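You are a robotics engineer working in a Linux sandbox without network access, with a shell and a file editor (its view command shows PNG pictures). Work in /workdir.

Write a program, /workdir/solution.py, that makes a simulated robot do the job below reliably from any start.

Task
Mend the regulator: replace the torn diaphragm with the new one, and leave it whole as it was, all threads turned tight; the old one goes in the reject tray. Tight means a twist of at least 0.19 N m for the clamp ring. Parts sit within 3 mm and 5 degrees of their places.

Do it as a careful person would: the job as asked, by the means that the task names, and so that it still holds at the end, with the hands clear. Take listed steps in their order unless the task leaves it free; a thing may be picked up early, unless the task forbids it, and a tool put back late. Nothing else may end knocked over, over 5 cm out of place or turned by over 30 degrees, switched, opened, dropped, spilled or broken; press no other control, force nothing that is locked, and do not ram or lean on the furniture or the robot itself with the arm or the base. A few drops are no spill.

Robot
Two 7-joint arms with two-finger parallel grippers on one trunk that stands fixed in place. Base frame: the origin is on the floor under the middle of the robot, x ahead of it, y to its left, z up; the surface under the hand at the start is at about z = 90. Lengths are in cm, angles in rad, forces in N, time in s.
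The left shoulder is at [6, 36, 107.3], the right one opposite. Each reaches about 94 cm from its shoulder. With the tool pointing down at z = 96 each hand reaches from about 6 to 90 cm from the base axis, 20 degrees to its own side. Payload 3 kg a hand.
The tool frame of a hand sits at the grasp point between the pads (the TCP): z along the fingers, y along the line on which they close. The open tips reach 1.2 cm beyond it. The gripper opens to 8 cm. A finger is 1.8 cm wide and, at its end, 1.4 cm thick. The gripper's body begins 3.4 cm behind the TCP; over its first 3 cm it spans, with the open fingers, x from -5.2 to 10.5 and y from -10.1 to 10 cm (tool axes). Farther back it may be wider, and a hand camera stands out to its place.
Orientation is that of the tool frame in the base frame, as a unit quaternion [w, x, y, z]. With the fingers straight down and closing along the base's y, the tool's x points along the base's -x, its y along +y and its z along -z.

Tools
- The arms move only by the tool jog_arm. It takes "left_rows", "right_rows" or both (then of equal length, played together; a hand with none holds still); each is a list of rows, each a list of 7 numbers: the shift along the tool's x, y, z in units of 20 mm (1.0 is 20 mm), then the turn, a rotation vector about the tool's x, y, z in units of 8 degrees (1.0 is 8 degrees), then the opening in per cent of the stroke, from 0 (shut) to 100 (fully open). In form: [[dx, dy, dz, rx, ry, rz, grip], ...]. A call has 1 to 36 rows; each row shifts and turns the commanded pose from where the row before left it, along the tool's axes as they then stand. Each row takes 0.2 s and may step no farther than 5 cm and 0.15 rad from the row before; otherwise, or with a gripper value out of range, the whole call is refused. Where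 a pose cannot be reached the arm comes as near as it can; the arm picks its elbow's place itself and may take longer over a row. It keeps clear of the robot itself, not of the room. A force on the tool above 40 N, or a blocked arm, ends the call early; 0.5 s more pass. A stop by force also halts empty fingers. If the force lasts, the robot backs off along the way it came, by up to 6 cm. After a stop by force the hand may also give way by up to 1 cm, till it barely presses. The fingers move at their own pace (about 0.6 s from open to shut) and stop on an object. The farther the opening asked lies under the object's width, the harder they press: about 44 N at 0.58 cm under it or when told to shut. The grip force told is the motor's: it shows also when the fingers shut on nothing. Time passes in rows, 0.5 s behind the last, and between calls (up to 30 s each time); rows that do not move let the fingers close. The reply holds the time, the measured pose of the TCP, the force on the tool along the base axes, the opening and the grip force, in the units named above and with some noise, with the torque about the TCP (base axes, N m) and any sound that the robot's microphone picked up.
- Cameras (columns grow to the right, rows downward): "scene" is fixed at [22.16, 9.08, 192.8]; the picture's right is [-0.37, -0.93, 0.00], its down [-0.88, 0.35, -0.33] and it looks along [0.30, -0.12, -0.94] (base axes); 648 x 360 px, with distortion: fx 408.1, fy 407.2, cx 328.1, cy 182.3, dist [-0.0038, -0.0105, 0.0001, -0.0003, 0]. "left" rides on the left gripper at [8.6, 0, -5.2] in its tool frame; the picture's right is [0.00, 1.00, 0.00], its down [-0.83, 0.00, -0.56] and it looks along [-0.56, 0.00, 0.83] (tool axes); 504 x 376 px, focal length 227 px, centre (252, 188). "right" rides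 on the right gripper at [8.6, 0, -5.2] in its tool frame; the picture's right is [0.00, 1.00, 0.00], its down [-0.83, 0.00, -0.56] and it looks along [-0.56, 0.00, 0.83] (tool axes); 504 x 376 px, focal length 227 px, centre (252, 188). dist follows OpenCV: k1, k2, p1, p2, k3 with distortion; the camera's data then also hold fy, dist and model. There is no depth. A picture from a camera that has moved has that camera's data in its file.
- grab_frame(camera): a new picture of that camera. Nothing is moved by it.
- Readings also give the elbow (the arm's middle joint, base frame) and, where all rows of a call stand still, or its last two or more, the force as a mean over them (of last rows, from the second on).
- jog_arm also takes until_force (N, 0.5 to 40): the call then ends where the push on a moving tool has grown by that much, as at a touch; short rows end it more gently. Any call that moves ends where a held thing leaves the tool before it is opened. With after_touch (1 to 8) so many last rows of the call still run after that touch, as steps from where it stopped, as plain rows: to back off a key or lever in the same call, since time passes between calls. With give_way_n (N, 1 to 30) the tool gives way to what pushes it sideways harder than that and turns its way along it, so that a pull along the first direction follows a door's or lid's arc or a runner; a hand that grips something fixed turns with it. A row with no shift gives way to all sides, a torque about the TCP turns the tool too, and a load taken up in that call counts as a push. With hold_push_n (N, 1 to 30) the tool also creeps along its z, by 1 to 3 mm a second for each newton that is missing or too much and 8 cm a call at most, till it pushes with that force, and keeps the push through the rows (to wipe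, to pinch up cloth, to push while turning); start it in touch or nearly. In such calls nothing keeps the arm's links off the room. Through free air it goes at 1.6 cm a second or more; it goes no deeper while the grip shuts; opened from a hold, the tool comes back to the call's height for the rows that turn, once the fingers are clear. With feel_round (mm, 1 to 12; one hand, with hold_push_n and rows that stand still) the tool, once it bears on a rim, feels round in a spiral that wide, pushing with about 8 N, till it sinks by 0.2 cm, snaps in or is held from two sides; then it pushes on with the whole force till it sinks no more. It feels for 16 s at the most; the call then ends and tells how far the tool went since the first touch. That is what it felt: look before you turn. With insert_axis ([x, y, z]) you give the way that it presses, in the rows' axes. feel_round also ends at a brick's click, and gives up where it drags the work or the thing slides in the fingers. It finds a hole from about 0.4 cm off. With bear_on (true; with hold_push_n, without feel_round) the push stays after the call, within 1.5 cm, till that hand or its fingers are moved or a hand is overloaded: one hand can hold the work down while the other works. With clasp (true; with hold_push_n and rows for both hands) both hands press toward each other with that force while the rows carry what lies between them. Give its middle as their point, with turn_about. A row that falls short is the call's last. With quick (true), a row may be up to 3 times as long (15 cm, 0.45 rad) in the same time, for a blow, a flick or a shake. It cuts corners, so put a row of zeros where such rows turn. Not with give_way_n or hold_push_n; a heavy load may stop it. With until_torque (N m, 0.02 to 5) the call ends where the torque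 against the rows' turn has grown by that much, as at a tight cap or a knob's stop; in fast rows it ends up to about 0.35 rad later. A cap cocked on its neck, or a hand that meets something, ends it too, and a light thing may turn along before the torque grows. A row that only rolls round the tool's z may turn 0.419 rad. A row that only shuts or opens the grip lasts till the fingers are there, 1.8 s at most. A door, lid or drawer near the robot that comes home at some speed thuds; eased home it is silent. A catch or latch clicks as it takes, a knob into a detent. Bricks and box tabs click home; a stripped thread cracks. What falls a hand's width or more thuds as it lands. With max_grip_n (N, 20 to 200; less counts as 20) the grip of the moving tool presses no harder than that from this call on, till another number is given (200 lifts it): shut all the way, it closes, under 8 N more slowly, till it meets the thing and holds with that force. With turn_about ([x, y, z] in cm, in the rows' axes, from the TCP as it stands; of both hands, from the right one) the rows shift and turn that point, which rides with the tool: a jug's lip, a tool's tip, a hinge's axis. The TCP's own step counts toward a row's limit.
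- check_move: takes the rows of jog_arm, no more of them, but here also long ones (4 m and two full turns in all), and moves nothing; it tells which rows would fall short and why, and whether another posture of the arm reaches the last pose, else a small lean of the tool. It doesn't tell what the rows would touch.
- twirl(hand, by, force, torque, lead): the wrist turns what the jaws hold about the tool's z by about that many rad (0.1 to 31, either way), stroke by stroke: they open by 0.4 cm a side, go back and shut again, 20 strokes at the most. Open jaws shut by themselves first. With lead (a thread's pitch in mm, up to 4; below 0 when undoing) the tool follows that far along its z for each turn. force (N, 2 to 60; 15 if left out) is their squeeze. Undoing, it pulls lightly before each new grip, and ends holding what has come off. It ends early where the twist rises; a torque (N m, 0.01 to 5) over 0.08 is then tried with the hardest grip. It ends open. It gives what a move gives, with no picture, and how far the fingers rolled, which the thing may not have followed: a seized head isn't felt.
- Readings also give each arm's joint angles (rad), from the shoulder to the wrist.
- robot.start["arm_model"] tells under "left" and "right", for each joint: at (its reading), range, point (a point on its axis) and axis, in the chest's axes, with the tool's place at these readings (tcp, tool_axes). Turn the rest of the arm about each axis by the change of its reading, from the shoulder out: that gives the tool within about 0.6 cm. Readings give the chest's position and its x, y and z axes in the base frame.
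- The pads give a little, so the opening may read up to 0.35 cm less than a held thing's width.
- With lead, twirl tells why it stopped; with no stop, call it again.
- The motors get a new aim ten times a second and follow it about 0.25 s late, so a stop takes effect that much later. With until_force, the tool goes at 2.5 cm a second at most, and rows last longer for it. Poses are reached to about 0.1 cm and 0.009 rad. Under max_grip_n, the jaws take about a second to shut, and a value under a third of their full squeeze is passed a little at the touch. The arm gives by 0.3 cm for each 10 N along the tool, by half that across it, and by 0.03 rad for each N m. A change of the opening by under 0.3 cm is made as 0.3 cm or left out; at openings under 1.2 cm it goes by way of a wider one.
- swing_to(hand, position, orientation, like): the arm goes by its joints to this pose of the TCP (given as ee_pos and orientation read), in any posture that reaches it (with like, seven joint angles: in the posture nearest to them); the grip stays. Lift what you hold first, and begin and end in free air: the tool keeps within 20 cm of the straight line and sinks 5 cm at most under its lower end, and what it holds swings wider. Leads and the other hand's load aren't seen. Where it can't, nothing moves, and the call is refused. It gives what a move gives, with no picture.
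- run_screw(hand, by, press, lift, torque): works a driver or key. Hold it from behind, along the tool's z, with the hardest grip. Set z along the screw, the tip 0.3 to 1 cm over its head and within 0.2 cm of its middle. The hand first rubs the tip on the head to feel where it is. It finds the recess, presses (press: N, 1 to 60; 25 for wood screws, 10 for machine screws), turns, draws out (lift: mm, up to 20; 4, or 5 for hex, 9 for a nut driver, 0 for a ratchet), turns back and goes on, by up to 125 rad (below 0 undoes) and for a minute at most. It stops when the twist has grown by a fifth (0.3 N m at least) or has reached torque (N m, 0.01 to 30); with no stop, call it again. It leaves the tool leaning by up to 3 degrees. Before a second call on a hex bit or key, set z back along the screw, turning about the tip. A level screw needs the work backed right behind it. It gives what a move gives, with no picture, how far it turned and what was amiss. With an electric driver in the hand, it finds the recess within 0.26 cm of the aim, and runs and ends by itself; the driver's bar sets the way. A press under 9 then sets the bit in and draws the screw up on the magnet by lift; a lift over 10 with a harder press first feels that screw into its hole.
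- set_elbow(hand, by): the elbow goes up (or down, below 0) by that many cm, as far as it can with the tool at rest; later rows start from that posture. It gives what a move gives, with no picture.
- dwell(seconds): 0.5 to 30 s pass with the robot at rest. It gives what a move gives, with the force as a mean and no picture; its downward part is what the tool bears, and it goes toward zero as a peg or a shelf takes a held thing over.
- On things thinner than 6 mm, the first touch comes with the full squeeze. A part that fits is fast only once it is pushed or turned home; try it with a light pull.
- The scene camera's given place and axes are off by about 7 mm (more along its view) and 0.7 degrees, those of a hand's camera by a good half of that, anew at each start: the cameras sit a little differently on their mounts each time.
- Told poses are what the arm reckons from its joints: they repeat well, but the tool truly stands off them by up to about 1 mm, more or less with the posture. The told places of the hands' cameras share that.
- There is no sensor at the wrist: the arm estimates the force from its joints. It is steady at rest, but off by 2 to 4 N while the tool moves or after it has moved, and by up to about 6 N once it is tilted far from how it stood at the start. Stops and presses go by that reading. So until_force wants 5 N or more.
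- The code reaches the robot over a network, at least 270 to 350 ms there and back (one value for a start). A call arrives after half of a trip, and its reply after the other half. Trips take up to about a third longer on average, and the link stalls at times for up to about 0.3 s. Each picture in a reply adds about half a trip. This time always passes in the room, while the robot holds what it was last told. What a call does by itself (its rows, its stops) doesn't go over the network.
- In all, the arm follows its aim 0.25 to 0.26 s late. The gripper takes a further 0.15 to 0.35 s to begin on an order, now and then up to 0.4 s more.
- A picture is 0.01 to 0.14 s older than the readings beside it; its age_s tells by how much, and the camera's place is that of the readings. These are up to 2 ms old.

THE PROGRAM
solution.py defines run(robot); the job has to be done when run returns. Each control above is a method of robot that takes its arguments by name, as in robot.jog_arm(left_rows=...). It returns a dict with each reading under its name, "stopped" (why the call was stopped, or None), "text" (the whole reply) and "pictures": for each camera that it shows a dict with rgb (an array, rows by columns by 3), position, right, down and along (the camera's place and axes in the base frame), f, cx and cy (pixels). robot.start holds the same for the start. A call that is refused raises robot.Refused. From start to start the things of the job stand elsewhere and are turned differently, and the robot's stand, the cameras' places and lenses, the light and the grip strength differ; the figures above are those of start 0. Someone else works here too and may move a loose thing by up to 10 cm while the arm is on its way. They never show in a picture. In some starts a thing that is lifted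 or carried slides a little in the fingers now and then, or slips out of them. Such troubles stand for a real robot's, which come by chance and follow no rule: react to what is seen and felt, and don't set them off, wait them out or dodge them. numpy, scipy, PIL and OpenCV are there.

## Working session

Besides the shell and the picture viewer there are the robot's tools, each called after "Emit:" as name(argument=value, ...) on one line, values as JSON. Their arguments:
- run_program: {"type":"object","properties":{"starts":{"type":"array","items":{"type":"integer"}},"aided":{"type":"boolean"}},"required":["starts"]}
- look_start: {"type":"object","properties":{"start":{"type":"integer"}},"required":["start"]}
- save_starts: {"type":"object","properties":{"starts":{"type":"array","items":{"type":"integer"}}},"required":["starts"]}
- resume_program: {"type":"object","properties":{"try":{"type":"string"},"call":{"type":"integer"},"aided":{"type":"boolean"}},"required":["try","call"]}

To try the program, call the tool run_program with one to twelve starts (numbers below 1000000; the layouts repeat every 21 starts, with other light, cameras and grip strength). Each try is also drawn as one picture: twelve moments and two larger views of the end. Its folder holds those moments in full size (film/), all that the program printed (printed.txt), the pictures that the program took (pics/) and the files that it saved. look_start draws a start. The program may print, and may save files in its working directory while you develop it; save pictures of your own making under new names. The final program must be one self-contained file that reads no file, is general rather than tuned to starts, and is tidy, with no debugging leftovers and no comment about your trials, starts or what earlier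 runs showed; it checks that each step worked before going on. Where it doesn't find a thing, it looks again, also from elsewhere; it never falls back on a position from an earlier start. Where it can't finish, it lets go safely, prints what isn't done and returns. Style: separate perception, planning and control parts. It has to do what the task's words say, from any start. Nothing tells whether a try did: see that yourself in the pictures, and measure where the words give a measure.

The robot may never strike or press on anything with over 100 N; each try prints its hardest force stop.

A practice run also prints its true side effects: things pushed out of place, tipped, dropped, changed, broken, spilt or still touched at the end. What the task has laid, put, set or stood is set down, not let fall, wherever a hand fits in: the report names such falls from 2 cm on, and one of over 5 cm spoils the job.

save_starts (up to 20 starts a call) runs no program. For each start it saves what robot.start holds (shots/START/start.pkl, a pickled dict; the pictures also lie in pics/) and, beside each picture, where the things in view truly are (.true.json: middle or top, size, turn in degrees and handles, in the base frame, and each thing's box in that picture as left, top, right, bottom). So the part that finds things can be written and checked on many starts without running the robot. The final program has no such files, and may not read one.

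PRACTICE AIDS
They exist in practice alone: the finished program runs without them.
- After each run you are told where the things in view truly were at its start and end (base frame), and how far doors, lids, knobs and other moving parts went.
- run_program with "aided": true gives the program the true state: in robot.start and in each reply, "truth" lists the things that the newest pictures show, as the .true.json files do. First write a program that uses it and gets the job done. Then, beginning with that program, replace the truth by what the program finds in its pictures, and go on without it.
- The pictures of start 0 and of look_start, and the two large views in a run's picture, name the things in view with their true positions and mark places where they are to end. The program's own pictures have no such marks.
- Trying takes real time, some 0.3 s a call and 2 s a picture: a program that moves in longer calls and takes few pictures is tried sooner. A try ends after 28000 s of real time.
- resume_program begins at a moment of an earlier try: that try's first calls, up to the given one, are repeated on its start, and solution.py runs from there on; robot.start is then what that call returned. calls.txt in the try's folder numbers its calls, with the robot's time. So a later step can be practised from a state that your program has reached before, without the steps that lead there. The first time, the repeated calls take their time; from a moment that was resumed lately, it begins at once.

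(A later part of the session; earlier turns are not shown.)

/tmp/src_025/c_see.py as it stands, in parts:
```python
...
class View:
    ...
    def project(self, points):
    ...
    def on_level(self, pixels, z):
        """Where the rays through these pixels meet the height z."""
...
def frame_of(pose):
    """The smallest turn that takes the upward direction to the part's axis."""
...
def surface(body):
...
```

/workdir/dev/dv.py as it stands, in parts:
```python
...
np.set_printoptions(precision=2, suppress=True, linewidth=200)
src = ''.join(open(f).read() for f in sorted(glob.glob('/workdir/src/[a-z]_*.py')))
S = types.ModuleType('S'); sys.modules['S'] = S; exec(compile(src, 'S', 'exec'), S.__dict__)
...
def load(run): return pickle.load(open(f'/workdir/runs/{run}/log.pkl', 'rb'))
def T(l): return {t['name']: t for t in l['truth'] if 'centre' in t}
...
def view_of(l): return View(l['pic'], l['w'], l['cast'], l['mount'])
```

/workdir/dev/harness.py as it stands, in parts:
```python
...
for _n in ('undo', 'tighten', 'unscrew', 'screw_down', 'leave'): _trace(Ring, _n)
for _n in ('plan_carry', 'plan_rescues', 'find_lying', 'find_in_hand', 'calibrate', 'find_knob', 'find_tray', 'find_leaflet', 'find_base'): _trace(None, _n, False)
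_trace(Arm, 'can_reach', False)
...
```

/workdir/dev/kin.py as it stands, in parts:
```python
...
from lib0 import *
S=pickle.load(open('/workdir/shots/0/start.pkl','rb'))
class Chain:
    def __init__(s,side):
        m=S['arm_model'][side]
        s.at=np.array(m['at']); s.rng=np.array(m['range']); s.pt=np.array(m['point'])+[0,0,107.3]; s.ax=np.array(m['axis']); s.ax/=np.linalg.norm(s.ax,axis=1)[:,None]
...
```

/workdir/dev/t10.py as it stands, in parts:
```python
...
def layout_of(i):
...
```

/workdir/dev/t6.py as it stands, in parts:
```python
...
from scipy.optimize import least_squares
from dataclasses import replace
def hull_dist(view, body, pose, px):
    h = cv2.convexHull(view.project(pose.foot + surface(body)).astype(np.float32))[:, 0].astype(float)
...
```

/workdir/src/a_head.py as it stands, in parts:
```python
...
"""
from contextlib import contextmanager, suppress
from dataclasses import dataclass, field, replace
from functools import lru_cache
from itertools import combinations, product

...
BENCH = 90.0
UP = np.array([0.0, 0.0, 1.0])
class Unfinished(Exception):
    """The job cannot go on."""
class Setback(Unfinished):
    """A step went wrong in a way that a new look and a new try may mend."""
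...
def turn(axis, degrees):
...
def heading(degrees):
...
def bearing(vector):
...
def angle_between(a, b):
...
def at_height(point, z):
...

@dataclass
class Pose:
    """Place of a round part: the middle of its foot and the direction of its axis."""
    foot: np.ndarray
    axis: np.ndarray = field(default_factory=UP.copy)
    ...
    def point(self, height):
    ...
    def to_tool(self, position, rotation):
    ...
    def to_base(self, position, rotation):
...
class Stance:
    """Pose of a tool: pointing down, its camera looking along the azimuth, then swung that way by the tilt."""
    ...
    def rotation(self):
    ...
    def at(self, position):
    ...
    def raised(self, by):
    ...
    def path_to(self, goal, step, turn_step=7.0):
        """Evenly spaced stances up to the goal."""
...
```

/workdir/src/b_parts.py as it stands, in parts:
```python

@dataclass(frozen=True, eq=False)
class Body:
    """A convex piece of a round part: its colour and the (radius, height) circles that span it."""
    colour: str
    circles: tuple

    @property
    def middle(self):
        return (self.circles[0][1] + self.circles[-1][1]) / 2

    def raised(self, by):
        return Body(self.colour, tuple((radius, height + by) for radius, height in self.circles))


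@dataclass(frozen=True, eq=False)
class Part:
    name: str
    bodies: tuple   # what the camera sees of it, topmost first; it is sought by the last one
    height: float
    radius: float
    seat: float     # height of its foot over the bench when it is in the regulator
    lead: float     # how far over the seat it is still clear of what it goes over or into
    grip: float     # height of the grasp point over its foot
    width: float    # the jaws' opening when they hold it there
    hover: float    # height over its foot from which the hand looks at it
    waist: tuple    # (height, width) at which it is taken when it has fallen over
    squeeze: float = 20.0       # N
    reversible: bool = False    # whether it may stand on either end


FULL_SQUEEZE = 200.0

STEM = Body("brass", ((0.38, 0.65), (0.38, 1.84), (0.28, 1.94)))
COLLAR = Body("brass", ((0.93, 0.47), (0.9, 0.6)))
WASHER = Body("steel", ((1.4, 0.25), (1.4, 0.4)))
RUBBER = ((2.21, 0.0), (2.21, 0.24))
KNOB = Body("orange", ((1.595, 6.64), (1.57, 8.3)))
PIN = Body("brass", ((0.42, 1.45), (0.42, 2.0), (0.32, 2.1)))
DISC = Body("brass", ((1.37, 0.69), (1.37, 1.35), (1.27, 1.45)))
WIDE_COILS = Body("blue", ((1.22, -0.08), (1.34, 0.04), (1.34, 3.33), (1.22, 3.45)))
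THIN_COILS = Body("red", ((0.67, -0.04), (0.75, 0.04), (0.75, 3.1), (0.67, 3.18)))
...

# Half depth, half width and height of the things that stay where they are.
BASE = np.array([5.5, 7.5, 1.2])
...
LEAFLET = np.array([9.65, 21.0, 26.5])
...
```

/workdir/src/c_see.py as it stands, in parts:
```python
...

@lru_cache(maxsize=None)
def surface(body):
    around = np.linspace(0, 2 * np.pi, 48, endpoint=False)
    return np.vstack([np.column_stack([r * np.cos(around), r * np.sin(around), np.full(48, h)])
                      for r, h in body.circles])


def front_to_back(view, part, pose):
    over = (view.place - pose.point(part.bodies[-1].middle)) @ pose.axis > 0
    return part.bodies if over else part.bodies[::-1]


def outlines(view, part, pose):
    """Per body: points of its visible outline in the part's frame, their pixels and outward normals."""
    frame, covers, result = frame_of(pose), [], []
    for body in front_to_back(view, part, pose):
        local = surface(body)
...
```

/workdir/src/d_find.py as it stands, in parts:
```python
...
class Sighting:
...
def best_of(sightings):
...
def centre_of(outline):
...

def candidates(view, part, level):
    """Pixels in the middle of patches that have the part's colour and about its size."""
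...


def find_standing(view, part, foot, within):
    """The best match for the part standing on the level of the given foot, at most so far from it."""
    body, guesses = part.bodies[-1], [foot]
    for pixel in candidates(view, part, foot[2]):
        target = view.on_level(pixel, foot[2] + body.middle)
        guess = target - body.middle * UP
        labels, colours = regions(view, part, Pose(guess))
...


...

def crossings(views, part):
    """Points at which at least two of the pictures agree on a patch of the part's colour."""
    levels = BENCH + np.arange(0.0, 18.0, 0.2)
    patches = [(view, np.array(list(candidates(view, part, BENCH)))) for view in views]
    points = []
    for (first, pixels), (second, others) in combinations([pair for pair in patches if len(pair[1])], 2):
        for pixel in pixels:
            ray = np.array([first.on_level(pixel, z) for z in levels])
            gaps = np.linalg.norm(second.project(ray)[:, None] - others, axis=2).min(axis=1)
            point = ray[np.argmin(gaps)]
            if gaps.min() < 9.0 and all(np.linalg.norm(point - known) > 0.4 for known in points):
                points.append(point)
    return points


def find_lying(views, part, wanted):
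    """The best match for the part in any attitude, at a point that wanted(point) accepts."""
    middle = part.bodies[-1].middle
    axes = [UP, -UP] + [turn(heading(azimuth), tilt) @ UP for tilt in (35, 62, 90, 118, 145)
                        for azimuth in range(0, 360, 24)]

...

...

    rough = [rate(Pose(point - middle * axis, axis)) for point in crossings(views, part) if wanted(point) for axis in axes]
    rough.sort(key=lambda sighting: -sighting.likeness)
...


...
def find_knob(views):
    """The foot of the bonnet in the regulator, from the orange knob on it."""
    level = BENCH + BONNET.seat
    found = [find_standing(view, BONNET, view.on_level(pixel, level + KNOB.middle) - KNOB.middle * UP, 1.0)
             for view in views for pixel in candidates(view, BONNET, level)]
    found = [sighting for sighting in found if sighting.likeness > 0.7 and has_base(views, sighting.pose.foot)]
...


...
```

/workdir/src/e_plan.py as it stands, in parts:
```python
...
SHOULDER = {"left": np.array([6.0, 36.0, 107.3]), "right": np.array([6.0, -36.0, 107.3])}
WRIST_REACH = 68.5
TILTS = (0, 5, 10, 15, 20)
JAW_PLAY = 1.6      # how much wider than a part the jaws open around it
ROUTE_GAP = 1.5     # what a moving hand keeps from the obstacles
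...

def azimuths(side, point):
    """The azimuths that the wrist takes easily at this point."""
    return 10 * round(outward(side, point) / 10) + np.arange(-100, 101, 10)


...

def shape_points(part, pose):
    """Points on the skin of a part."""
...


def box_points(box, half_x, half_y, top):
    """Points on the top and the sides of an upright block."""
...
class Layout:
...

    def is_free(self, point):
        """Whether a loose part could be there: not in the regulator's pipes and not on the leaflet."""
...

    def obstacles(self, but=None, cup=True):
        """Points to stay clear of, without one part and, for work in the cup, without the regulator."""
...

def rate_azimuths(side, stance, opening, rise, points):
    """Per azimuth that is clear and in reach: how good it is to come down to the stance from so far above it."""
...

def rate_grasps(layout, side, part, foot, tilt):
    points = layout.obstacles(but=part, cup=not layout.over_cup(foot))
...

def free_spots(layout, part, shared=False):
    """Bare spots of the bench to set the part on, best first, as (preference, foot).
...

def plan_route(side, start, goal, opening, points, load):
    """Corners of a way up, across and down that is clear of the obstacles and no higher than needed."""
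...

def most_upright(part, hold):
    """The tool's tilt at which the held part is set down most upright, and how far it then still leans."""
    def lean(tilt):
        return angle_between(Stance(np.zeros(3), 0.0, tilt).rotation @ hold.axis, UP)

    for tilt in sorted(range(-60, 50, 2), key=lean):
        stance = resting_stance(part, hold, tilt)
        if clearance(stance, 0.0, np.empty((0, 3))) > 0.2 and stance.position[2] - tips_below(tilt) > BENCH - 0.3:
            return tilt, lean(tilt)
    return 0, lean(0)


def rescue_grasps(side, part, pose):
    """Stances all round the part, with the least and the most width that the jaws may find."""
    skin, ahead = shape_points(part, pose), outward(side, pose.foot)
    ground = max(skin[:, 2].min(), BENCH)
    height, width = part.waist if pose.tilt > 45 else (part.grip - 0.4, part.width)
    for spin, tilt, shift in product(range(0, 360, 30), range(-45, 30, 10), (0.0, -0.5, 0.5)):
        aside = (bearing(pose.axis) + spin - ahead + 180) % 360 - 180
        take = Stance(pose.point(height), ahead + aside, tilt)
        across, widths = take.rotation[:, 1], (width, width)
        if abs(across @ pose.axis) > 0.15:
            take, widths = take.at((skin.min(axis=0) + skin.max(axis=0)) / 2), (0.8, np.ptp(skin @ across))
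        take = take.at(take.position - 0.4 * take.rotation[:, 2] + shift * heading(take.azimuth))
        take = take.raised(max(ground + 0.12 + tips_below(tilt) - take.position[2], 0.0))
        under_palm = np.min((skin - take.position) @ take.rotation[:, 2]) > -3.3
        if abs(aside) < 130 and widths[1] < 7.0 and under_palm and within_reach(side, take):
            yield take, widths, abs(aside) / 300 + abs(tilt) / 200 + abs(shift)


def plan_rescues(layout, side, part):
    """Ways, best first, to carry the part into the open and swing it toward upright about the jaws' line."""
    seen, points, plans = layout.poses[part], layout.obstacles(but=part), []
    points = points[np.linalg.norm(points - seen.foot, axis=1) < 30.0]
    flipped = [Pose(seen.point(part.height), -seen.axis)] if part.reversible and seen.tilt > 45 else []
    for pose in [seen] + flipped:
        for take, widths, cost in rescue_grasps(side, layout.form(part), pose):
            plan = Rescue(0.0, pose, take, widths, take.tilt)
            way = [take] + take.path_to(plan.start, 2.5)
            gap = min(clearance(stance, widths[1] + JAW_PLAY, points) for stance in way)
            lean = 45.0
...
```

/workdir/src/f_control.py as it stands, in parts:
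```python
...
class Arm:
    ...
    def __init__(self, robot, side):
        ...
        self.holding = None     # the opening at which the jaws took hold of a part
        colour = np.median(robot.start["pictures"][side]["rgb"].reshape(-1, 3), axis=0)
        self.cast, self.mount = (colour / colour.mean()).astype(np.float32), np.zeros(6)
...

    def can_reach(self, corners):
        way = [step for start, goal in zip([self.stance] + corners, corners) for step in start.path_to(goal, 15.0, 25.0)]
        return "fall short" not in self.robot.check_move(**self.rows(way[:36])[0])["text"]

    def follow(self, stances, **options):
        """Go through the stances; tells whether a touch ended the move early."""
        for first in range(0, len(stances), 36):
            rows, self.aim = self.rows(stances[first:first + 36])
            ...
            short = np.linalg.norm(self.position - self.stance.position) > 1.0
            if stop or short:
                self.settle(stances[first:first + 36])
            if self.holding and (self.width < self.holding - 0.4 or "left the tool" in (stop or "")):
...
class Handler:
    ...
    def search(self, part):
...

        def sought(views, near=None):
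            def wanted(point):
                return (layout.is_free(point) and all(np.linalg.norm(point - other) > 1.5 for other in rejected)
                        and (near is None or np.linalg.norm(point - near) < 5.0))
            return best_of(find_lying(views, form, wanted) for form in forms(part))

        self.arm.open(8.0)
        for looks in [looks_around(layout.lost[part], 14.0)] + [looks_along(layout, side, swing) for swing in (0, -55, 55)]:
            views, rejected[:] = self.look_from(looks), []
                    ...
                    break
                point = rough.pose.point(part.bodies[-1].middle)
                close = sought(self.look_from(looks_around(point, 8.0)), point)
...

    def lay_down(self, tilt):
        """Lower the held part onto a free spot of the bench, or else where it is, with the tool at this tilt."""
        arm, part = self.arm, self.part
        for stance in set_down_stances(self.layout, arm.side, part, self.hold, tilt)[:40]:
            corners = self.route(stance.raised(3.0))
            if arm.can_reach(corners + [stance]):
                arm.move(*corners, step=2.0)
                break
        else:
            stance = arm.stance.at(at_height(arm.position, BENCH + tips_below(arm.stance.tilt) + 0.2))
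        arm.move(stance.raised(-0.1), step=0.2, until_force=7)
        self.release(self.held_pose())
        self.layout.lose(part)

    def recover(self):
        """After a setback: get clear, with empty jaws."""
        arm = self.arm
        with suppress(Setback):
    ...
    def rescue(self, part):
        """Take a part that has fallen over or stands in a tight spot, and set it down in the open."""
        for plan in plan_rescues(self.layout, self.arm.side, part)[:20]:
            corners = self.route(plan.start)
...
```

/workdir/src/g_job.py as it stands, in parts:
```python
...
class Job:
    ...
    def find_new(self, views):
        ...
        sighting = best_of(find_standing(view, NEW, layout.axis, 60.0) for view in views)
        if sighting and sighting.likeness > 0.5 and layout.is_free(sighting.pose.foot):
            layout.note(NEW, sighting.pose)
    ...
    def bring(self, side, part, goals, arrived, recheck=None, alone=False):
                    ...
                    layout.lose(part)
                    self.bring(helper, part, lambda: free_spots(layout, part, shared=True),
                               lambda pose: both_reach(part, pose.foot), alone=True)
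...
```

View /tmp/m.png

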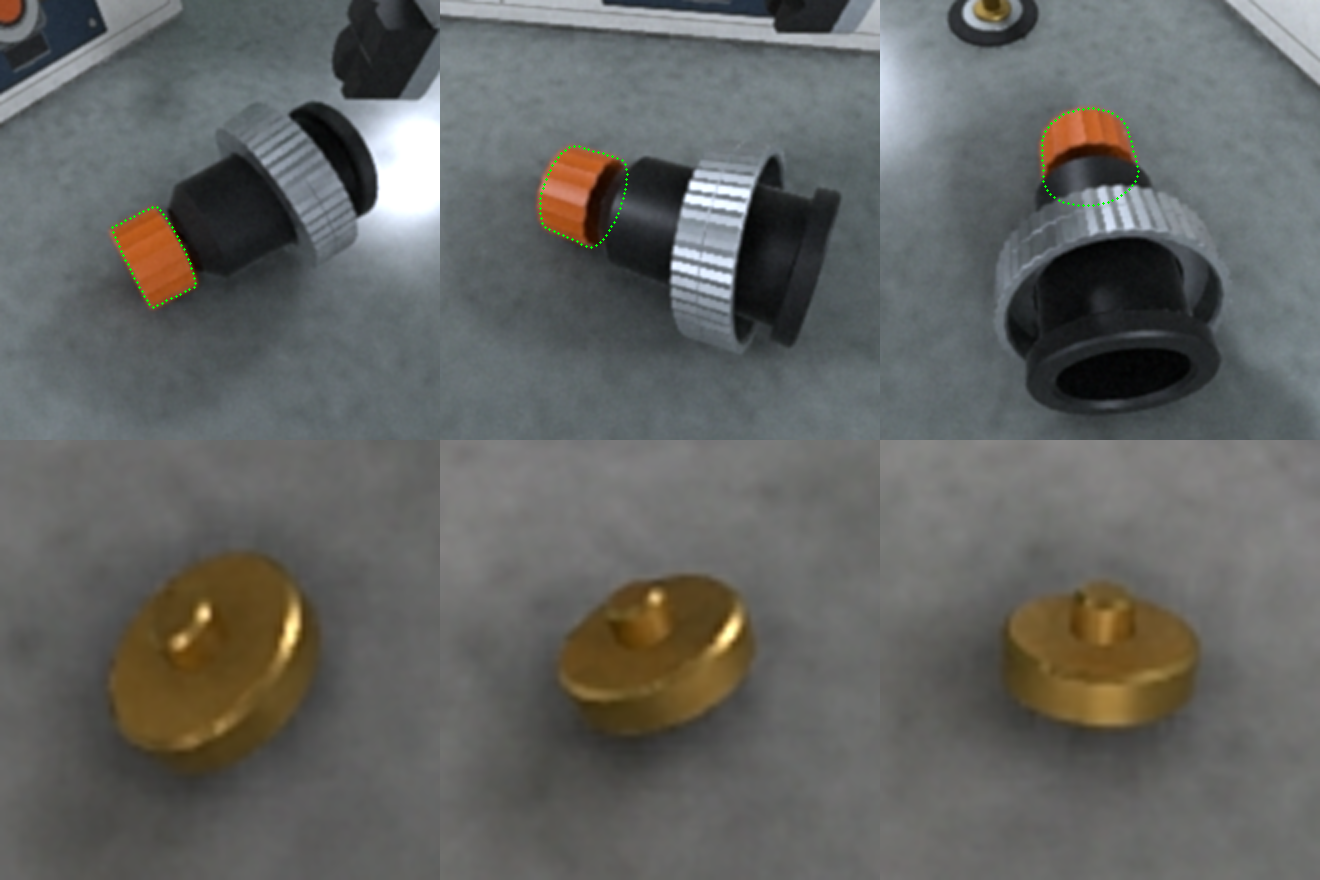

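```bash
cd /workdir && cat > dev/ed.py <<'EOF'
def sub(path, old, new, count=1):
    path='/workdir/src/'+path if '/' not in path else path
    s=open(path).read(); assert s.count(old)>=1, (path, old[:60]); open(path,'w').write(s.replace(old,new,count))
def cut(path, start, end, new):
    path='/workdir/src/'+path if '/' not in path else path
    s=open(path).read(); i=s.index(start); j=s.index(end,i) if end else len(s); open(path,'w').write(s[:i]+new+s[j:])
A,B,C,D,E,F,G='a_head.py b_parts.py c_see.py d_find.py e_plan.py f_control.py g_job.py'.split()
EOF
cd dev && python - <<'EOF'
from ed import *
cut(B,'@dataclass(frozen=True, eq=False)\nclass Part:','# Half depth','''@dataclass(frozen=True, eq=False)
class Part:
    name: str
    bodies: tuple       # what the camera sees of it, topmost first
    height: float
    radius: float
    seat: float         # height of its foot over the bench when it is in the regulator
    lead: float         # how far over the seat it is still clear of what it goes over or into
    grip: float         # height of the grasp point over its foot
    width: float        # the jaws' opening when they hold it there
    squeeze: float      # how hard they press, in N
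    hover: float        # height over its foot from which the hand looks at it
    waist: tuple        # (height, width) at which it is taken when it has fallen over
    steady: float       # the lean from which it still falls back onto its foot
    reversible: bool = False    # whether either end may be its foot
    sought_by: int = -1

    @property
    def key(self):
        """The body by which the part is sought."""
        return self.bodies[self.sought_by]


LIGHT_SQUEEZE, FULL_SQUEEZE = 20.0, 200.0

STEM = Body("brass", ((0.38, 0.65), (0.38, 1.84), (0.28, 1.94)))
COLLAR = Body("brass", ((0.93, 0.47), (0.9, 0.6)))
WASHER = Body("steel", ((1.4, 0.25), (1.4, 0.4)))
RUBBER = ((2.21, 0.0), (2.21, 0.24))
KNOB = Body("orange", ((1.595, 6.64), (1.57, 8.3)))
NECK = Body("black", ((1.86, 1.45), (1.86, 5.7), (1.2, 6.6)))
CLAMP_RING = Body("steel", ((3.0, 0.0), (3.0, 1.45)))
PIN = Body("brass", ((0.42, 1.45), (0.42, 2.0), (0.32, 2.1)))
DISC = Body("brass", ((1.37, 0.69), (1.37, 1.35), (1.27, 1.45)))
UNDER_PIN = Body("brass", ((0.32, 0.0), (0.42, 0.1), (0.42, 0.69)))
WIDE_COILS = Body("blue", ((1.22, -0.08), (1.34, 0.04), (1.34, 3.33), (1.22, 3.45)))
THIN_COILS = Body("red", ((0.67, -0.04), (0.75, 0.04), (0.75, 3.1), (0.67, 3.18)))

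BONNET = Part("bonnet", (KNOB,), height=8.3, radius=3.0, seat=7.8, lead=6.1, grip=5.35, width=3.72,
              squeeze=FULL_SQUEEZE, hover=12.5, waist=(4.9, 3.72), steady=25.0, sought_by=0)
PLATE = Part("spring plate", (PIN, DISC, UNDER_PIN), height=2.1, radius=1.37, seat=10.8, lead=1.8, grip=1.8, width=2.72,
             squeeze=LIGHT_SQUEEZE, hover=6.5, waist=(1.07, 2.72), steady=12.0, reversible=True, sought_by=1)
WIDE = Part("wide spring", (WIDE_COILS,), height=3.4, radius=1.35, seat=8.0, lead=4.2, grip=1.9, width=2.68,
            squeeze=LIGHT_SQUEEZE, hover=8.0, waist=(2.4, 2.68), steady=30.0, reversible=True)
THIN = Part("thin spring", (THIN_COILS,), height=3.1, radius=0.75, seat=8.25, lead=2.2, grip=1.8, width=1.52,
            squeeze=LIGHT_SQUEEZE, hover=7.5, waist=(2.2, 1.52), steady=20.0, reversible=True)
TORN = Part("torn diaphragm", (STEM, COLLAR, WASHER, Body("brown", RUBBER)), height=1.9, radius=2.2, seat=7.6, lead=2.2,
            grip=2.05, width=0.76, squeeze=FULL_SQUEEZE, hover=7.5, waist=(0.12, 4.4), steady=70.0)
NEW = replace(TORN, name="new diaphragm", bodies=(STEM, COLLAR, WASHER, Body("black", RUBBER)))

# From above, the knob alone tells where the bonnet stands.
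WHOLE_BONNET = replace(BONNET, bodies=(KNOB, NECK, CLAMP_RING))

# The plate may stay on the wide spring and be carried with it.
PLATE_RISE = PLATE.seat - WIDE.seat
CAPPED = replace(WIDE, bodies=(PIN.raised(PLATE_RISE), DISC.raised(PLATE_RISE), WIDE_COILS),
                 height=PLATE_RISE + PLATE.height)


def forms(part):
    return (CAPPED, WIDE) if part is WIDE else (part,)


def entire(part):
    return WHOLE_BONNET if part is BONNET else part


''')
import glob
for f in glob.glob('/workdir/src/*.py'):
    s=open(f).read(); open(f,'w').write(s.replace('part.bodies[-1]','part.key'))
cut(E,'def shape_points(','def box_points','''@lru_cache(maxsize=None)
def skin_of(part):
    rings = []
    for body in entire(part).bodies:
        radii, heights = np.transpose(body.circles)
        steps = np.linspace(heights[0], heights[-1], int(heights[-1] - heights[0]) + 2)
        rings += [(radii.max(), height) for height in np.clip(steps, 0.0, part.height)]
    return surface(Body("", tuple(rings)))[::3]


def shape_points(part, pose):
    """Points on the skin of a part."""
    return pose.foot + skin_of(part) @ frame_of(pose).T


''')
sub(D,'''def find_lying(views, part, wanted):
    """The best match for the part in any attitude, at a point that wanted(point) accepts."""''','''def find_lying(views, part, wanted, possible):
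    """The best match for the part in any attitude, where wanted(point) and possible(pose) hold."""''')
cut(D,'    rough = [rate(Pose(point','\n\n@dataclass\nclass Box','''    poses = [Pose(point - middle * axis, axis) for point in filter(wanted, crossings(views, part)) for axis in axes]
    rough = sorted(map(rate, filter(possible, poses)), key=lambda sighting: -sighting.likeness)
    return best_of(map(rate, filter(possible, (refine(sighting.pose) for sighting in rough[:6]))))
''')
cut(E,'    def is_free(self','    def obstacles','''    def may_hide(self, part, point):
        """Whether the lost part could be there, and not merely something else of its colour."""
        x, y, z = (point - self.axis) @ turn(UP, self.base.azimuth)
        depth, side, height = (point - self.leaflet.centre) @ turn(UP, self.leaflet.azimuth)
        in_pipes = abs(x) < 1.5 and abs(y) < 7.0 and 3.0 < z < 6.8
        printed = abs(side) < LEAFLET[1] and depth > LEAFLET[0] * (height / LEAFLET[2] - 1) - 0.4
        ahead, left, _ = point - self.axis
        in_workplace = -22.0 < ahead < (20.0 if left < 12.0 else 9.0) and -70.0 < left < 34.0
        mistaken = any(np.linalg.norm(shape_points(other, pose) - point, axis=1).min() < other.radius * 0.8
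                       for other, pose in self.poses.items()
                       if part.key.colour in (body.colour for body in entire(other).bodies))
        return in_workplace and not (in_pipes or printed or mistaken)

    def bears(self, part, pose):
        """Whether the part would rest on something in that pose."""
        bottom = shape_points(part, pose)[:, 2].min() - BENCH
        on_regulator = np.linalg.norm((pose.point(part.height / 2) - self.axis)[:2]) < 9.0
        return -0.9 < bottom < (13.0 if on_regulator else 1.3)

''')
sub(G,'layout.is_free(sighting.pose.foot)','layout.may_hide(NEW, sighting.pose.foot)')
cut(F,'        def sought(views','        self.arm.open(8.0)\n        for looks','''        def sought(views, near=None):
            def wanted(point):
                return (all(np.linalg.norm(point - other) > 1.5 for other in rejected)
                        and (near is None or np.linalg.norm(point - near) < 5.0) and layout.may_hide(part, point))
            return best_of(find_lying(views, entire(form), wanted, partial(layout.bears, form)) for form in forms(part))

''')
sub(A,'from functools import lru_cache','from functools import lru_cache, partial')
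sub(A,'from itertools import combinations, product','from itertools import combinations, islice, product')

# planning of spots and rescues
sub(E,'''def azimuths(side, point):
    """The azimuths that the wrist takes easily at this point."""
    return 10 * round(outward(side, point) / 10) + np.arange(-100, 101, 10)''','''def azimuths(side, point, span):
    """Azimuths around the one that the wrist takes most easily at this point."""
    return 10 * round(outward(side, point) / 10) + np.arange(-span, span + 1, 10)''')
cut(E,'def rate_azimuths(','def rate_grasps','''def rate_azimuths(side, stance, opening, rise, points, span=100):
    """Per azimuth that is clear and in reach: how good it is to come down to the stance from so far above it."""
    points, rates = points[np.linalg.norm(points - stance.position, axis=1) < 35.0], {}
    for azimuth in azimuths(side, stance.position, span):
        way = [replace(stance, azimuth=azimuth).raised(share * rise) for share in (0.0, 0.5, 1.0)]
        if within_reach(side, way[0]) and within_reach(side, way[-1]) and clearance(way[0], opening, points) > 0.0:
            gap = min(clearance(step, opening, points) for step in way)
            if gap > 0.0:
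                aside = abs(azimuth - outward(side, stance.position))
                rates[azimuth] = min(gap, 2.0) + 4 * min(gap - 0.4, 0) - aside / 200
    return rates


''')
cut(E,'def free_spots(','def plan_route','''def bare_spots(layout, part, forward, sideways, prefer):
    """Bare spots of the bench, at these offsets from the regulator, as (preference, foot) and best first."""
    points = layout.obstacles(but=part)
    points = points[points[:, 2] < BENCH + 9.0, :2]
    spots, chosen = [], []
    for offset in np.array(list(product(forward, sideways, [0.0]))):
        foot = layout.axis + offset
        room = np.linalg.norm(points - foot[:2], axis=1).min() - part.radius
        if room >= 2.5 and not layout.in_tray(foot):
            spots.append((prefer(offset, room), foot))
    for preference, foot in sorted(spots, key=lambda spot: -spot[0]):
        if all(np.linalg.norm(foot - other) > 3.0 for other in chosen) and is_bare(layout.views, foot, part.radius + 1.5):
            chosen.append(foot)
            yield preference, foot


def parking_spots(layout, part, shared=False):
    """The best spots to set a part aside: to the right, the tall bonnet well away, or where both hands reach it."""
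    def prefer(offset, room):
        distance = 36.0 if part is BONNET and not shared else 0.0
        return 0.5 * min(room, 6.0) - 0.04 * abs(np.linalg.norm(offset) - distance)

    spots = bare_spots(layout, part, np.arange(-9, 4, 2), np.arange(-44, 19 if shared else 0, 2), prefer)
    reached = partial(both_reach, part) if shared else partial(reaches_part, "right", part)
    spots = list(islice((spot for spot in spots if reached(spot[1])), 6))
    if not spots:
        raise Unfinished(f"there is no free spot for the {part.name}")
    return spots


''')
cut(E,'def most_upright(',None,'''def most_upright(part, hold):
    """The tool's tilt at which the held part is set down most upright, and how far it then still leans."""
    def lean(tilt):
        return angle_between(Stance(np.zeros(3), 0.0, tilt).rotation @ hold.axis, UP)

    for tilt in sorted(range(-80, 50, 2), key=lean):
        stance = resting_stance(part, hold, tilt)
        if clearance(stance, 0.0, np.empty((0, 3))) > 0.25 and stance.position[2] - tips_below(tilt) > BENCH - 0.3:
            return tilt, lean(tilt)
    return 0, lean(0)


def rescue_grasps(side, part, pose):
    """Stances all round the part, with the least and the most width that the jaws may find and what speaks against."""
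    skin, ahead = shape_points(part, pose), outward(side, pose.foot)
    ground = max(skin[:, 2].min(), BENCH)
    height, width = part.waist if pose.tilt > 45 else (part.grip - 0.4, part.width)
    for spin, tilt, shift in product(range(0, 360, 30), range(-45, 30, 10), (0.0, -0.5, 0.5)):
        aside = (bearing(pose.axis) + spin - ahead + 180) % 360 - 180
        take = Stance(pose.point(height), ahead + aside, tilt)
        across, widths = take.rotation[:, 1], (width, width)
        if abs(across @ pose.axis) > 0.15:
            take, widths = take.at((skin.min(axis=0) + skin.max(axis=0)) / 2), (0.8, np.ptp(skin @ across))
        take = take.at(take.position - 0.4 * take.rotation[:, 2] + shift * heading(take.azimuth))
        take = take.raised(max(ground + 0.12 + tips_below(tilt) - take.position[2], 0.0))
        if abs(aside) < 130 and widths[1] < 6.5 and within_reach(side, take) and clearance(take, widths[1], skin) > -0.15:
            oblique = abs(np.sin(np.radians(2 * spin))) * (widths[0] < widths[1])
            yield take, widths, abs(aside) / 300 + abs(tilt) / 200 + abs(shift) + oblique


def plan_rescues(layout, side, part):
    """Ways, best first, to carry the part into the open and, if it can be done, swing it upright on the way."""
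    seen, points, plans = layout.poses[part], layout.obstacles(but=part), []
    points = points[np.linalg.norm(points - seen.foot, axis=1) < 30.0]
    flipped = [Pose(seen.point(part.height), -seen.axis)] if part.reversible and seen.tilt > 45 else []
    for pose in [seen] + flipped:
        for take, widths, cost in rescue_grasps(side, layout.form(part), pose):
            plan = Rescue(-4.0, pose, take, widths, take.tilt)
            gap = min(clearance(stance, widths[1] + JAW_PLAY, points) for stance in [take] + take.path_to(plan.start, 2.5))
            if gap < -0.6:
                continue
            if widths[0] == widths[1]:
                tilt, lean = most_upright(part, pose.to_tool(take.position, take.rotation))
                if lean < part.steady:
                    plan.put_tilt, plan.rate = tilt, -1.5 * lean / part.steady
            plan.rate += min(gap, 0.8) + 10 * min(gap - 0.1, 0) - cost - 3 * layout.has_failed(take)
            plans.append(plan)
    for plan in sorted(plans, key=lambda plan: -plan.rate):
        hold = plan.pose.to_tool(plan.take.position, plan.take.rotation)
        if any(set_down_stances(layout, side, part, hold, plan.put_tilt)):
            yield plan


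def set_down_stances(layout, side, part, hold, tilt):
    """Stances, best first, in which the held part just touches the bench, in the open and away from its edge."""
    def prefer(offset, room):
        return 0.5 * min(room, 8.0) - 0.02 * np.linalg.norm(offset) + 0.3 * min(offset[0] + 8.0, 0.0)

    points = layout.obstacles(but=part)
    height = max(resting_stance(part, hold, tilt).position[2], BENCH + tips_below(tilt) + 0.1)
    for _, foot in bare_spots(layout, part, np.arange(-14, 5, 2), np.arange(-50, 19, 2), prefer):
        stance = Stance(at_height(foot, height), 0.0, tilt)
        rates = rate_azimuths(side, stance, part.waist[1] + JAW_PLAY, 5.0, points, span=130)
        ranked = sorted(rates, key=rates.get, reverse=True)
        for azimuth in ranked[:1] + [other for other in ranked if abs(other - ranked[0]) > 45][:1]:
            yield replace(stance, azimuth=azimuth)
''')
sub(G,'free_spots(','parking_spots(',9)
cut(F,'    def lay_down(','    def recover','''    def lay_down(self, tilt):
        """Lower the held part onto the bench with the tool at this tilt, or else as it is, and let go."""
        arm, part = self.arm, self.part
        choices = (stance for choice in (tilt, arm.stance.tilt)
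                   for stance in islice(set_down_stances(self.layout, arm.side, part, self.hold, choice), 25))
        for stance in choices:
            corners = self.route(stance.raised(3.0))
            if arm.can_reach(corners + [stance]):
                arm.move(*corners, step=2.0)
                break
        else:
            stance = arm.stance.at(at_height(arm.position, BENCH + tips_below(arm.stance.tilt) + 0.2))
        arm.move(stance.raised(-0.1), step=0.2, until_force=7)
        self.release(self.held_pose())
        self.layout.lose(part)

''')
sub(F,'for plan in plan_rescues(self.layout, self.arm.side, part)[:20]:','for plan in islice(plan_rescues(self.layout, self.arm.side, part), 20):')
sub('/workdir/dev/harness.py',"'plan_rescues', ","")
EOF
cat > t12.py <<'EOF'
from dv import *
import time
L=load('028_start45'); print([round(l['t']) for l in L if 355<l['t']<500][:20])
for lo,hi in ((360,376),(376,394),(411,445)):
    vs=[view_of(l) for l in L if lo<l['t']<=hi][-3:]
    t0=time.time(); s=find_lying(vs,WHOLE_BONNET,lambda p:np.linalg.norm(p[:2]-[66,-28])<10,lambda p:True)
    print(len(vs),s and (s.pose.foot,s.pose.point(4.15),s.pose.tilt,bearing(s.pose.axis),s.likeness),time.time()-t0)
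print(T([l for l in L if 376<l['t']][0])['regulator bonnet'])
L=load('028_start43')
vs=[view_of(l) for l in L if 428<l['t']<441][-3:]
s=find_lying(vs,PLATE,lambda p:np.linalg.norm(p[:2]-[57.5,-21])<5,lambda p:True); print(s.pose.point(1.05),s.pose.tilt,s.likeness)
EOF
python t12.py; grep -rh "fall short" ../runs/0[01]*/printed.txt | head -3 | cut -c1-600
```

```text
[366, 371, 375, 381, 385, 390, 395, 399, 403, 407, 410, 416, 420, 424, 430, 433, 437, 441, 445, 450]
3 (array([ 64.57, -33.86,  92.44]), array([ 65.88, -29.93,  92.19]), 93.47834984757573, 71.55779540539305, 0.4914760789448319) 0.400374174118042
3 None 0.013623476028442383
3 (array([ 64.44, -33.83,  93.72]), array([ 65.8 , -30.01,  92.8 ]), 102.87947662670224, 70.41860178748385, 0.537350472969292) 0.36936283111572266
{'name': 'regulator bonnet', 'centre': [65.8, -29.9, 92.5], 'size': [4.5, 4.5, 8.3], 'yaw': -21.0, 'tilt': 104, 'foot_top_z': [89.3, 95.7]}
[ 57.52 -21.11  91.02] 150.07004092733038 0.9638100198781797
left hand would fall short: row 15, 16, 17, 18, 19, 20, 21 (row 15: the arm is stretched; short by 0.1 cm and 0.07 rad; no clear posture reaches the last pose from here)
```

```bash
cd /workdir/dev && python - <<'EOF'
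from ed import *
cut(D,'def candidates(','def find_standing','''def size_fits(view, part, outline, point):
    """Whether the patch is about as large as the part's key body would look with its middle at the point."""
    upright = point - part.key.middle * UP + surface(part.key)
    due = cv2.contourArea(cv2.convexHull(view.project(upright).astype(np.float32)))
    return 0.25 * due < cv2.contourArea(outline) < 3.0 * due


def candidates(view, part, level):
    """The middles of the patches that could be the part's key body, were the part standing on that level."""
    for outline in view.patches(part.key.colour):
        point = view.on_level(centre_of(outline), level + part.key.middle)
        if size_fits(view, part, outline, point):
            yield point


''')
sub(D,'''    for pixel in candidates(view, part, foot[2]):
        target = view.on_level(pixel, foot[2] + body.middle)
''','''    for target in candidates(view, part, foot[2]):
''')
sub(D,'''    level = BENCH + BONNET.seat
    found = [find_standing(view, BONNET, view.on_level(pixel, level + KNOB.middle) - KNOB.middle * UP, 1.0)
             for view in views for pixel in candidates(view, BONNET, level)]''','''    found = [find_standing(view, BONNET, point - KNOB.middle * UP, 1.0)
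             for view in views for point in candidates(view, BONNET, BENCH + BONNET.seat)]''')
cut(D,'def crossings(','def find_lying','''def crossings(views, part):
    """Points at which two of the pictures agree on a patch of the part's colour and size."""
    levels = BENCH + np.arange(0.0, 18.0, 0.2)[:, None]
    patches = [(view, view.patches(part.key.colour)[:40]) for view in views]
    points = []
    for (first, outlines_here), (second, outlines_there) in combinations([pair for pair in patches if pair[1]], 2):
        centres = np.array([centre_of(outline) for outline in outlines_there])
        for outline in outlines_here:
            ray = first.on_level(np.tile(centre_of(outline), (len(levels), 1)), levels)
            gaps = np.linalg.norm(second.project(ray)[:, None] - centres, axis=2)
            for index in np.flatnonzero(gaps.min(axis=0) < 9.0):
                point = ray[np.argmin(gaps[:, index])]
                if (size_fits(first, part, outline, point) and size_fits(second, part, outlines_there[index], point)
                        and all(np.linalg.norm(point - known) > 0.4 for known in points)):
                    points.append(point)
    return points


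''')
EOF
cat > t12.py <<'EOF'
from dv import *
import time
L=load('028_start45')
for name,bodies in (('whole',(KNOB,NECK,CLAMP_RING)),('up3.6',(KNOB,Body('black',((1.86,3.6),(1.86,5.7),(1.2,6.6))))),('up2.6',(KNOB,Body('black',((1.86,2.6),(1.86,5.7),(1.2,6.6))))),('ring wide',(KNOB,Body('black',((1.86,3.),(1.86,5.7),(1.2,6.6))),Body('steel',((3,0),(3,3.)))))):
  P=replace(BONNET,bodies=bodies)
  for lo,hi in ((360,376),(376,394),(411,445)):
    vs=[view_of(l) for l in L if lo<l['t']<=hi][-3:]
    t0=time.time(); s=find_lying(vs,P,lambda p:np.linalg.norm(p[:2]-[66,-28])<10,lambda p:True)
    print(name,s and (s.pose.point(4.15),round(s.pose.tilt),round(bearing(s.pose.axis)),round(s.likeness,2)),round(time.time()-t0,1))
EOF
python t12.py
```

```text
whole (array([ 65.88, -29.93,  92.19]), 93, 72, 0.49) 0.6
whole (array([ 65.89, -30.07,  92.41]), 100, 71, 0.52) 1.4
whole (array([ 65.8 , -30.01,  92.8 ]), 103, 70, 0.54) 0.4
up3.6 (array([ 65.94, -29.95,  91.92]), 92, 72, 0.68) 0.5
up3.6 (array([ 65.81, -30.03,  92.57]), 102, 70, 0.7) 0.6
up3.6 (array([ 65.77, -29.99,  92.83]), 103, 70, 0.73) 0.3
up2.6 (array([ 66.04, -29.91,  91.55]), 89, 73, 0.55) 0.5
up2.6 (array([ 65.81, -30.03,  92.56]), 102, 70, 0.67) 0.6
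up2.6 (array([ 66.02, -29.85,  91.92]), 86, 74, 0.64) 0.3
ring wide (array([ 65.86, -29.94,  92.2 ]), 98, 71, 0.49) 0.6
ring wide (array([ 66.  , -30.06,  92.14]), 96, 73, 0.55) 1.4
ring wide (array([ 65.71, -30.  ,  93.46]), 114, 69, 0.59) 0.4
```

```bash
cd /workdir/dev && python - <<'EOF'
from ed import *
sub(B,'''    sought_by: int = -1
''','''    sought_by: int = -1
    unseen: tuple = ()          # bodies that take up room but do not help to find it
''')
sub(B,'''NECK = Body("black", ((1.86, 1.45), (1.86, 5.7), (1.2, 6.6)))
''','''SHOULDERS = Body("black", ((1.86, 3.6), (1.86, 5.7), (1.2, 6.6)))
NECK = Body("black", ((1.86, 1.45), (1.86, 5.7)))
''')
sub(B,'steady=25.0, sought_by=0)','steady=25.0, sought_by=0, unseen=(NECK, CLAMP_RING))')
cut(B,'# From above, the knob alone','# The plate may stay','''# From above, the knob alone tells where the bonnet stands, but not which way it has fallen.
FALLEN_BONNET = replace(BONNET, bodies=(KNOB, SHOULDERS))

''')
cut(B,'def forms(part):','# Half depth','''def forms(part, fallen=False):
    """The shapes in which the part may be seen."""
    if part is WIDE:
        return CAPPED, WIDE
    return (FALLEN_BONNET if fallen and part is BONNET else part,)


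''')
sub(E,'in entire(part).bodies:','in part.bodies + part.unseen:')
sub(E,'in entire(other).bodies))','in other.bodies + other.unseen))')
sub(F,'best_of(find_lying(views, entire(form), wanted, partial(layout.bears, form)) for form in forms(part))','best_of(find_lying(views, form, wanted, partial(layout.bears, form)) for form in forms(part, True))')
cut(F,'    def can_reach(','    def follow','''    def can_reach(self, corners):
        """Whether the arm can go through the corners; it may fall short while it leaves a stretched pose."""
        way = [step for start, goal in zip([self.stance] + corners, corners) for step in start.path_to(goal, 15.0, 25.0)]
        verdict = re.search(r"fall short: row ([\\d, ]+)", self.robot.check_move(**self.rows(way[:36])[0])["text"])
        return not verdict or max(map(int, re.findall(r"\\d+", verdict[1]))) <= len(way) // 2

''')
sub(A,'from contextlib','import re\nfrom contextlib')
sub(F,'''            if stop or short:
                raise Setback(f"the {self.side} arm was held up: {stop or 'out of reach'}")''','''            self.knocks += bool(stop)
            if self.knocks > 2:
                raise Unfinished(f"the {self.side} arm keeps meeting something")
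            if stop or short:
                raise Setback(f"the {self.side} arm " + ("met something" if stop else "fell short"))''')
sub(F,'''        colour = np.median(robot''','''        self.knocks = 0
        colour = np.median(robot''')
EOF
sed -i 's/free_spots/parking_spots/g' t10.py
cat > t13.py <<'EOF'
from t10 import *
import collections, multiprocessing as mp
def one(i):
    rng=np.random.default_rng(i); out=[]
    lay,lk,k=layout_of(i)
    for part in (BONNET,WIDE,THIN,TORN):
        p=plan_carry(lay,'right',part,parking_spots(lay,part,part is TORN)); lay.note(part,Pose(p.foot),True)
    for part,tilt in ((THIN,90),(THIN,90),(THIN,90),(WIDE,90),(WIDE,90),(PLATE,29),(NEW,140),(BONNET,103)):
        saved=dict(lay.poses); capped=lay.capped
        if part in (WIDE,PLATE): lay.capped=False; lay.poses.pop(PLATE)
        lay.poses.pop(part,None)
        pts=lay.obstacles()
        while True:
            ax=turn(heading(rng.uniform(0,360)),tilt)@UP
            c=lay.axis+[rng.uniform(-16,8),rng.uniform(-35,12),0]
            pose=Pose(c-ax*part.height/2,ax); sk=shape_points(part,pose); pose.foot[2]+=90-sk[:,2].min(); sk=shape_points(part,pose)
            if np.linalg.norm(pts[:,None]-sk[::3],axis=2).min()>0.7 and lay.may_hide(part,pose.point(part.height/2)) and not np.all(np.abs(c-lay.axis)[:2]<[6,8]): break
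        lay.poses[part]=pose; t0=time.time(); steps=''
        for n in range(3):
            plan=next(plan_rescues(lay,'right',part),None)
            if plan is None: steps+='X'; break
            hold=plan.pose.to_tool(plan.take.position,plan.take.rotation)
            st=next(set_down_stances(lay,'right',part,hold,plan.put_tilt)); new=hold.to_base(st.position,st.rotation)
            if new.tilt<part.steady and plan.widths[0]==plan.widths[1]: steps+='R' if plan.rate>-4 else 'r'; break
            steps+='m'; lay.poses[part]=new
        out.append((part.name,steps,time.time()-t0,i,(c-lay.axis)[:2].round()))
        lay.poses=saved; lay.capped=capped
    return out
if __name__=='__main__':
    with mp.Pool(8) as p: res=sum(p.map(one,range(21)),[])
    c=collections.Counter((r[0],r[1]) for r in res)
    for k in sorted(c): print(k,c[k])
    print('max time',max(r[2] for r in res),np.mean([r[2] for r in res]))
    print([(r[0][:4],r[1],r[3],list(r[4])) for r in res if r[1][-1] in 'Xm'])
EOF
nproc; time python t13.py
```

```text
2
('bonnet', 'R') 16
('bonnet', 'X') 2
('bonnet', 'mR') 1
('bonnet', 'r') 2
('new diaphragm', 'R') 5
('new diaphragm', 'X') 3
('new diaphragm', 'mR') 3
('new diaphragm', 'mmm') 10
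('spring plate', 'R') 13
('spring plate', 'X') 2
('spring plate', 'mR') 6
('thin spring', 'R') 28
('thin spring', 'X') 8
('thin spring', 'mR') 17
('thin spring', 'mmR') 2
('thin spring', 'mmm') 7
('thin spring', 'r') 1
('wide spring', 'R') 25
('wide spring', 'X') 5
('wide spring', 'mR') 11
('wide spring', 'mmm') 1
max time 14.061411619186401 4.0521418026515414
[('new ', 'mmm', 3, [np.float64(-14.0), np.float64(-4.0)]), ('thin', 'mmm', 4, [np.float64(-4.0), np.float64(11.0)]), ('wide', 'X', 4, [np.float64(6.0), np.float64(-13.0)]), ('wide', 'X', 4, [np.float64(3.0), np.float64(11.0)]), ('spri', 'X', 4, [np.float64(7.0), np.float64(9.0)]), ('new ', 'mmm', 4, [np.float64(-0.0), np.float64(-29.0)]), ('new ', 'X', 5, [np.float64(5.0), np.float64(-32.0)]), ('thin', 'X', 6, [np.float64(8.0), np.float64(-5.0)]), ('wide', 'X', 6, [np.float64(7.0), np.float64(4.0)]), ('new ', 'mmm', 6, [np.float64(-12.0), np.float64(-12.0)]), ('thin', 'X', 7, [np.float64(8.0), np.float64(2.0)]), ('wide', 'mmm', 7, [np.float64(8.0), np.float64(-25.0)]), ('new ', 'mmm', 7, [np.float64(-16.0), np.float64(4.0)]), ('thin', 'X', 8, [np.float64(8.0), np.float64(-20.0)]), ('thin', 'X', 9, [np.float64(6.0), np.float64(-34.0)]), ('wide', 'X', 9, [np.float64(4.0), np.float64(11.0)]), ('new ', 'X', 9, [np.float64(8.0), np.float64(11.0)]), ('thin', 'mmm', 10, [np.float64(-11.0), np.float64(4.0)]), ('thin', 'mmm', 10, [np.float64(-4.0), np.float64(-29.0)]), ('thin', 'mmm', 10, [np.float64(4.0), np.float64(-15.0)]), ('new ', 'mmm', 10, [np.float64(-10.0), np.float64(6.0)]), ('thin', 'mmm', 11, [np.float64(-12.0), np.float64(9.0)]), ('new ', 'mmm', 11, [np.float64(-2.0), np.float64(-24.0)]), ('new ', 'mmm', 12, [np.float64(7.0), np.float64(-29.0)]), ('spri', 'X', 13, [np.float64(8.0), np.float64(-10.0)]), ('new ',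 'X', 13, [np.float64(8.0), np.float64(-34.0)]), ('thin', 'X', 15, [np.float64(7.0), np.float64(-34.0)]), ('new ', 'mmm', 15, [np.float64(-11.0), np.float64(-33.0)]), ('thin', 'mmm', 16, [np.float64(-1.0), np.float64(-34.0)]), ('thin', 'X', 17, [np.float64(8.0), np.float64(4.0)]), ('new ', 'mmm', 17, [np.float64(-7.0), np.float64(6.0)]), ('bonn', 'X', 17, [np.float64(-9.0), np.float64(-5.0)]), ('thin', 'X', 18, [np.float64(5.0), np.float64(10.0)]), ('thin', 'mmm', 19, [np.float64(-9.0), np.float64(-1.0)]), ('wide', 'X', 19, [np.float64(6.0), np.float64(-33.0)]), ('new ', 'mmm', 19, [np.float64(-3.0), np.float64(-13.0)]), ('thin', 'X', 20, [np.float64(8.0), np.float64(-2.0)]), ('bonn', 'X', 20, [np.float64(-1.0), np.float64(-13.0)])]
real	1m41.988s
user	3m16.799s
sys	0m0.782s
```

```bash
cd /workdir/dev && python - <<'EOF'
from ed import *
import pickle
print([j.get('range') for j in pickle.load(open('/workdir/shots/0/start.pkl','rb'))['arm_model']['right']['joints']] if 'joints' in pickle.load(open('/workdir/shots/0/start.pkl','rb'))['arm_model']['right'] else pickle.load(open('/workdir/shots/0/start.pkl','rb'))['arm_model']['right'].keys())
sub(E,'if abs(aside) < 130 and','if abs(aside) < WRIST_SPIN and')
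sub(E,'points, span=130)','points, WRIST_SPIN - 5)')
sub(E,'WRIST_REACH = 68.5\n','WRIST_REACH = 68.5\nWRIST_SPIN = 155    # how far the hand turns to either side of the arm\n')
sub('/workdir/dev/t13.py',"list(r[4])","r[4].astype(int).tolist()")
sub('/workdir/dev/t13.py',"mp.Pool(8)","mp.Pool(2)")
EOF
time python t13.py
```

```text
dict_keys(['at', 'range', 'point', 'axis', 'slides', 'tcp', 'tool_axes'])
('bonnet', 'R') 16
('bonnet', 'X') 2
('bonnet', 'mR') 1
('bonnet', 'r') 2
('new diaphragm', 'R') 5
('new diaphragm', 'X') 2
('new diaphragm', 'mR') 6
('new diaphragm', 'mmR') 3
('new diaphragm', 'mmm') 5
('spring plate', 'R') 14
('spring plate', 'X') 2
('spring plate', 'mR') 5
('thin spring', 'R') 28
('thin spring', 'X') 8
('thin spring', 'mR') 20
('thin spring', 'mmR') 1
('thin spring', 'mmm') 5
('thin spring', 'r') 1
('wide spring', 'R') 26
('wide spring', 'X') 3
('wide spring', 'mR') 13
max time 3.867082118988037 1.179896905308678
[('wide', 'X', 4, [6, -13]), ('spri', 'X', 4, [7, 9]), ('new ', 'mmm', 4, [0, -29]), ('new ', 'X', 5, [5, -32]), ('thin', 'X', 6, [8, -5]), ('wide', 'X', 6, [7, 4]), ('new ', 'mmm', 6, [-12, -12]), ('thin', 'X', 7, [8, 2]), ('thin', 'X', 8, [8, -20]), ('thin', 'X', 9, [6, -34]), ('new ', 'X', 9, [8, 11]), ('thin', 'mmm', 10, [-11, 4]), ('thin', 'mmm', 10, [-4, -29]), ('thin', 'mmm', 10, [4, -15]), ('thin', 'mmm', 11, [-12, 9]), ('new ', 'mmm', 11, [-2, -24]), ('new ', 'mmm', 12, [7, -29]), ('spri', 'X', 13, [8, -10]), ('thin', 'X', 15, [7, -34]), ('thin', 'mmm', 16, [-1, -34]), ('thin', 'X', 17, [8, 4]), ('bonn', 'X', 17, [-9, -5]), ('thin', 'X', 18, [5, 10]), ('wide', 'X', 19, [6, -33]), ('new ', 'mmm', 19, [-3, -13]), ('thin', 'X', 20, [8, -2]), ('bonn', 'X', 20, [-1, -13])]
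real	1m54.055s
user	3m33.397s
sys	0m0.384s
```

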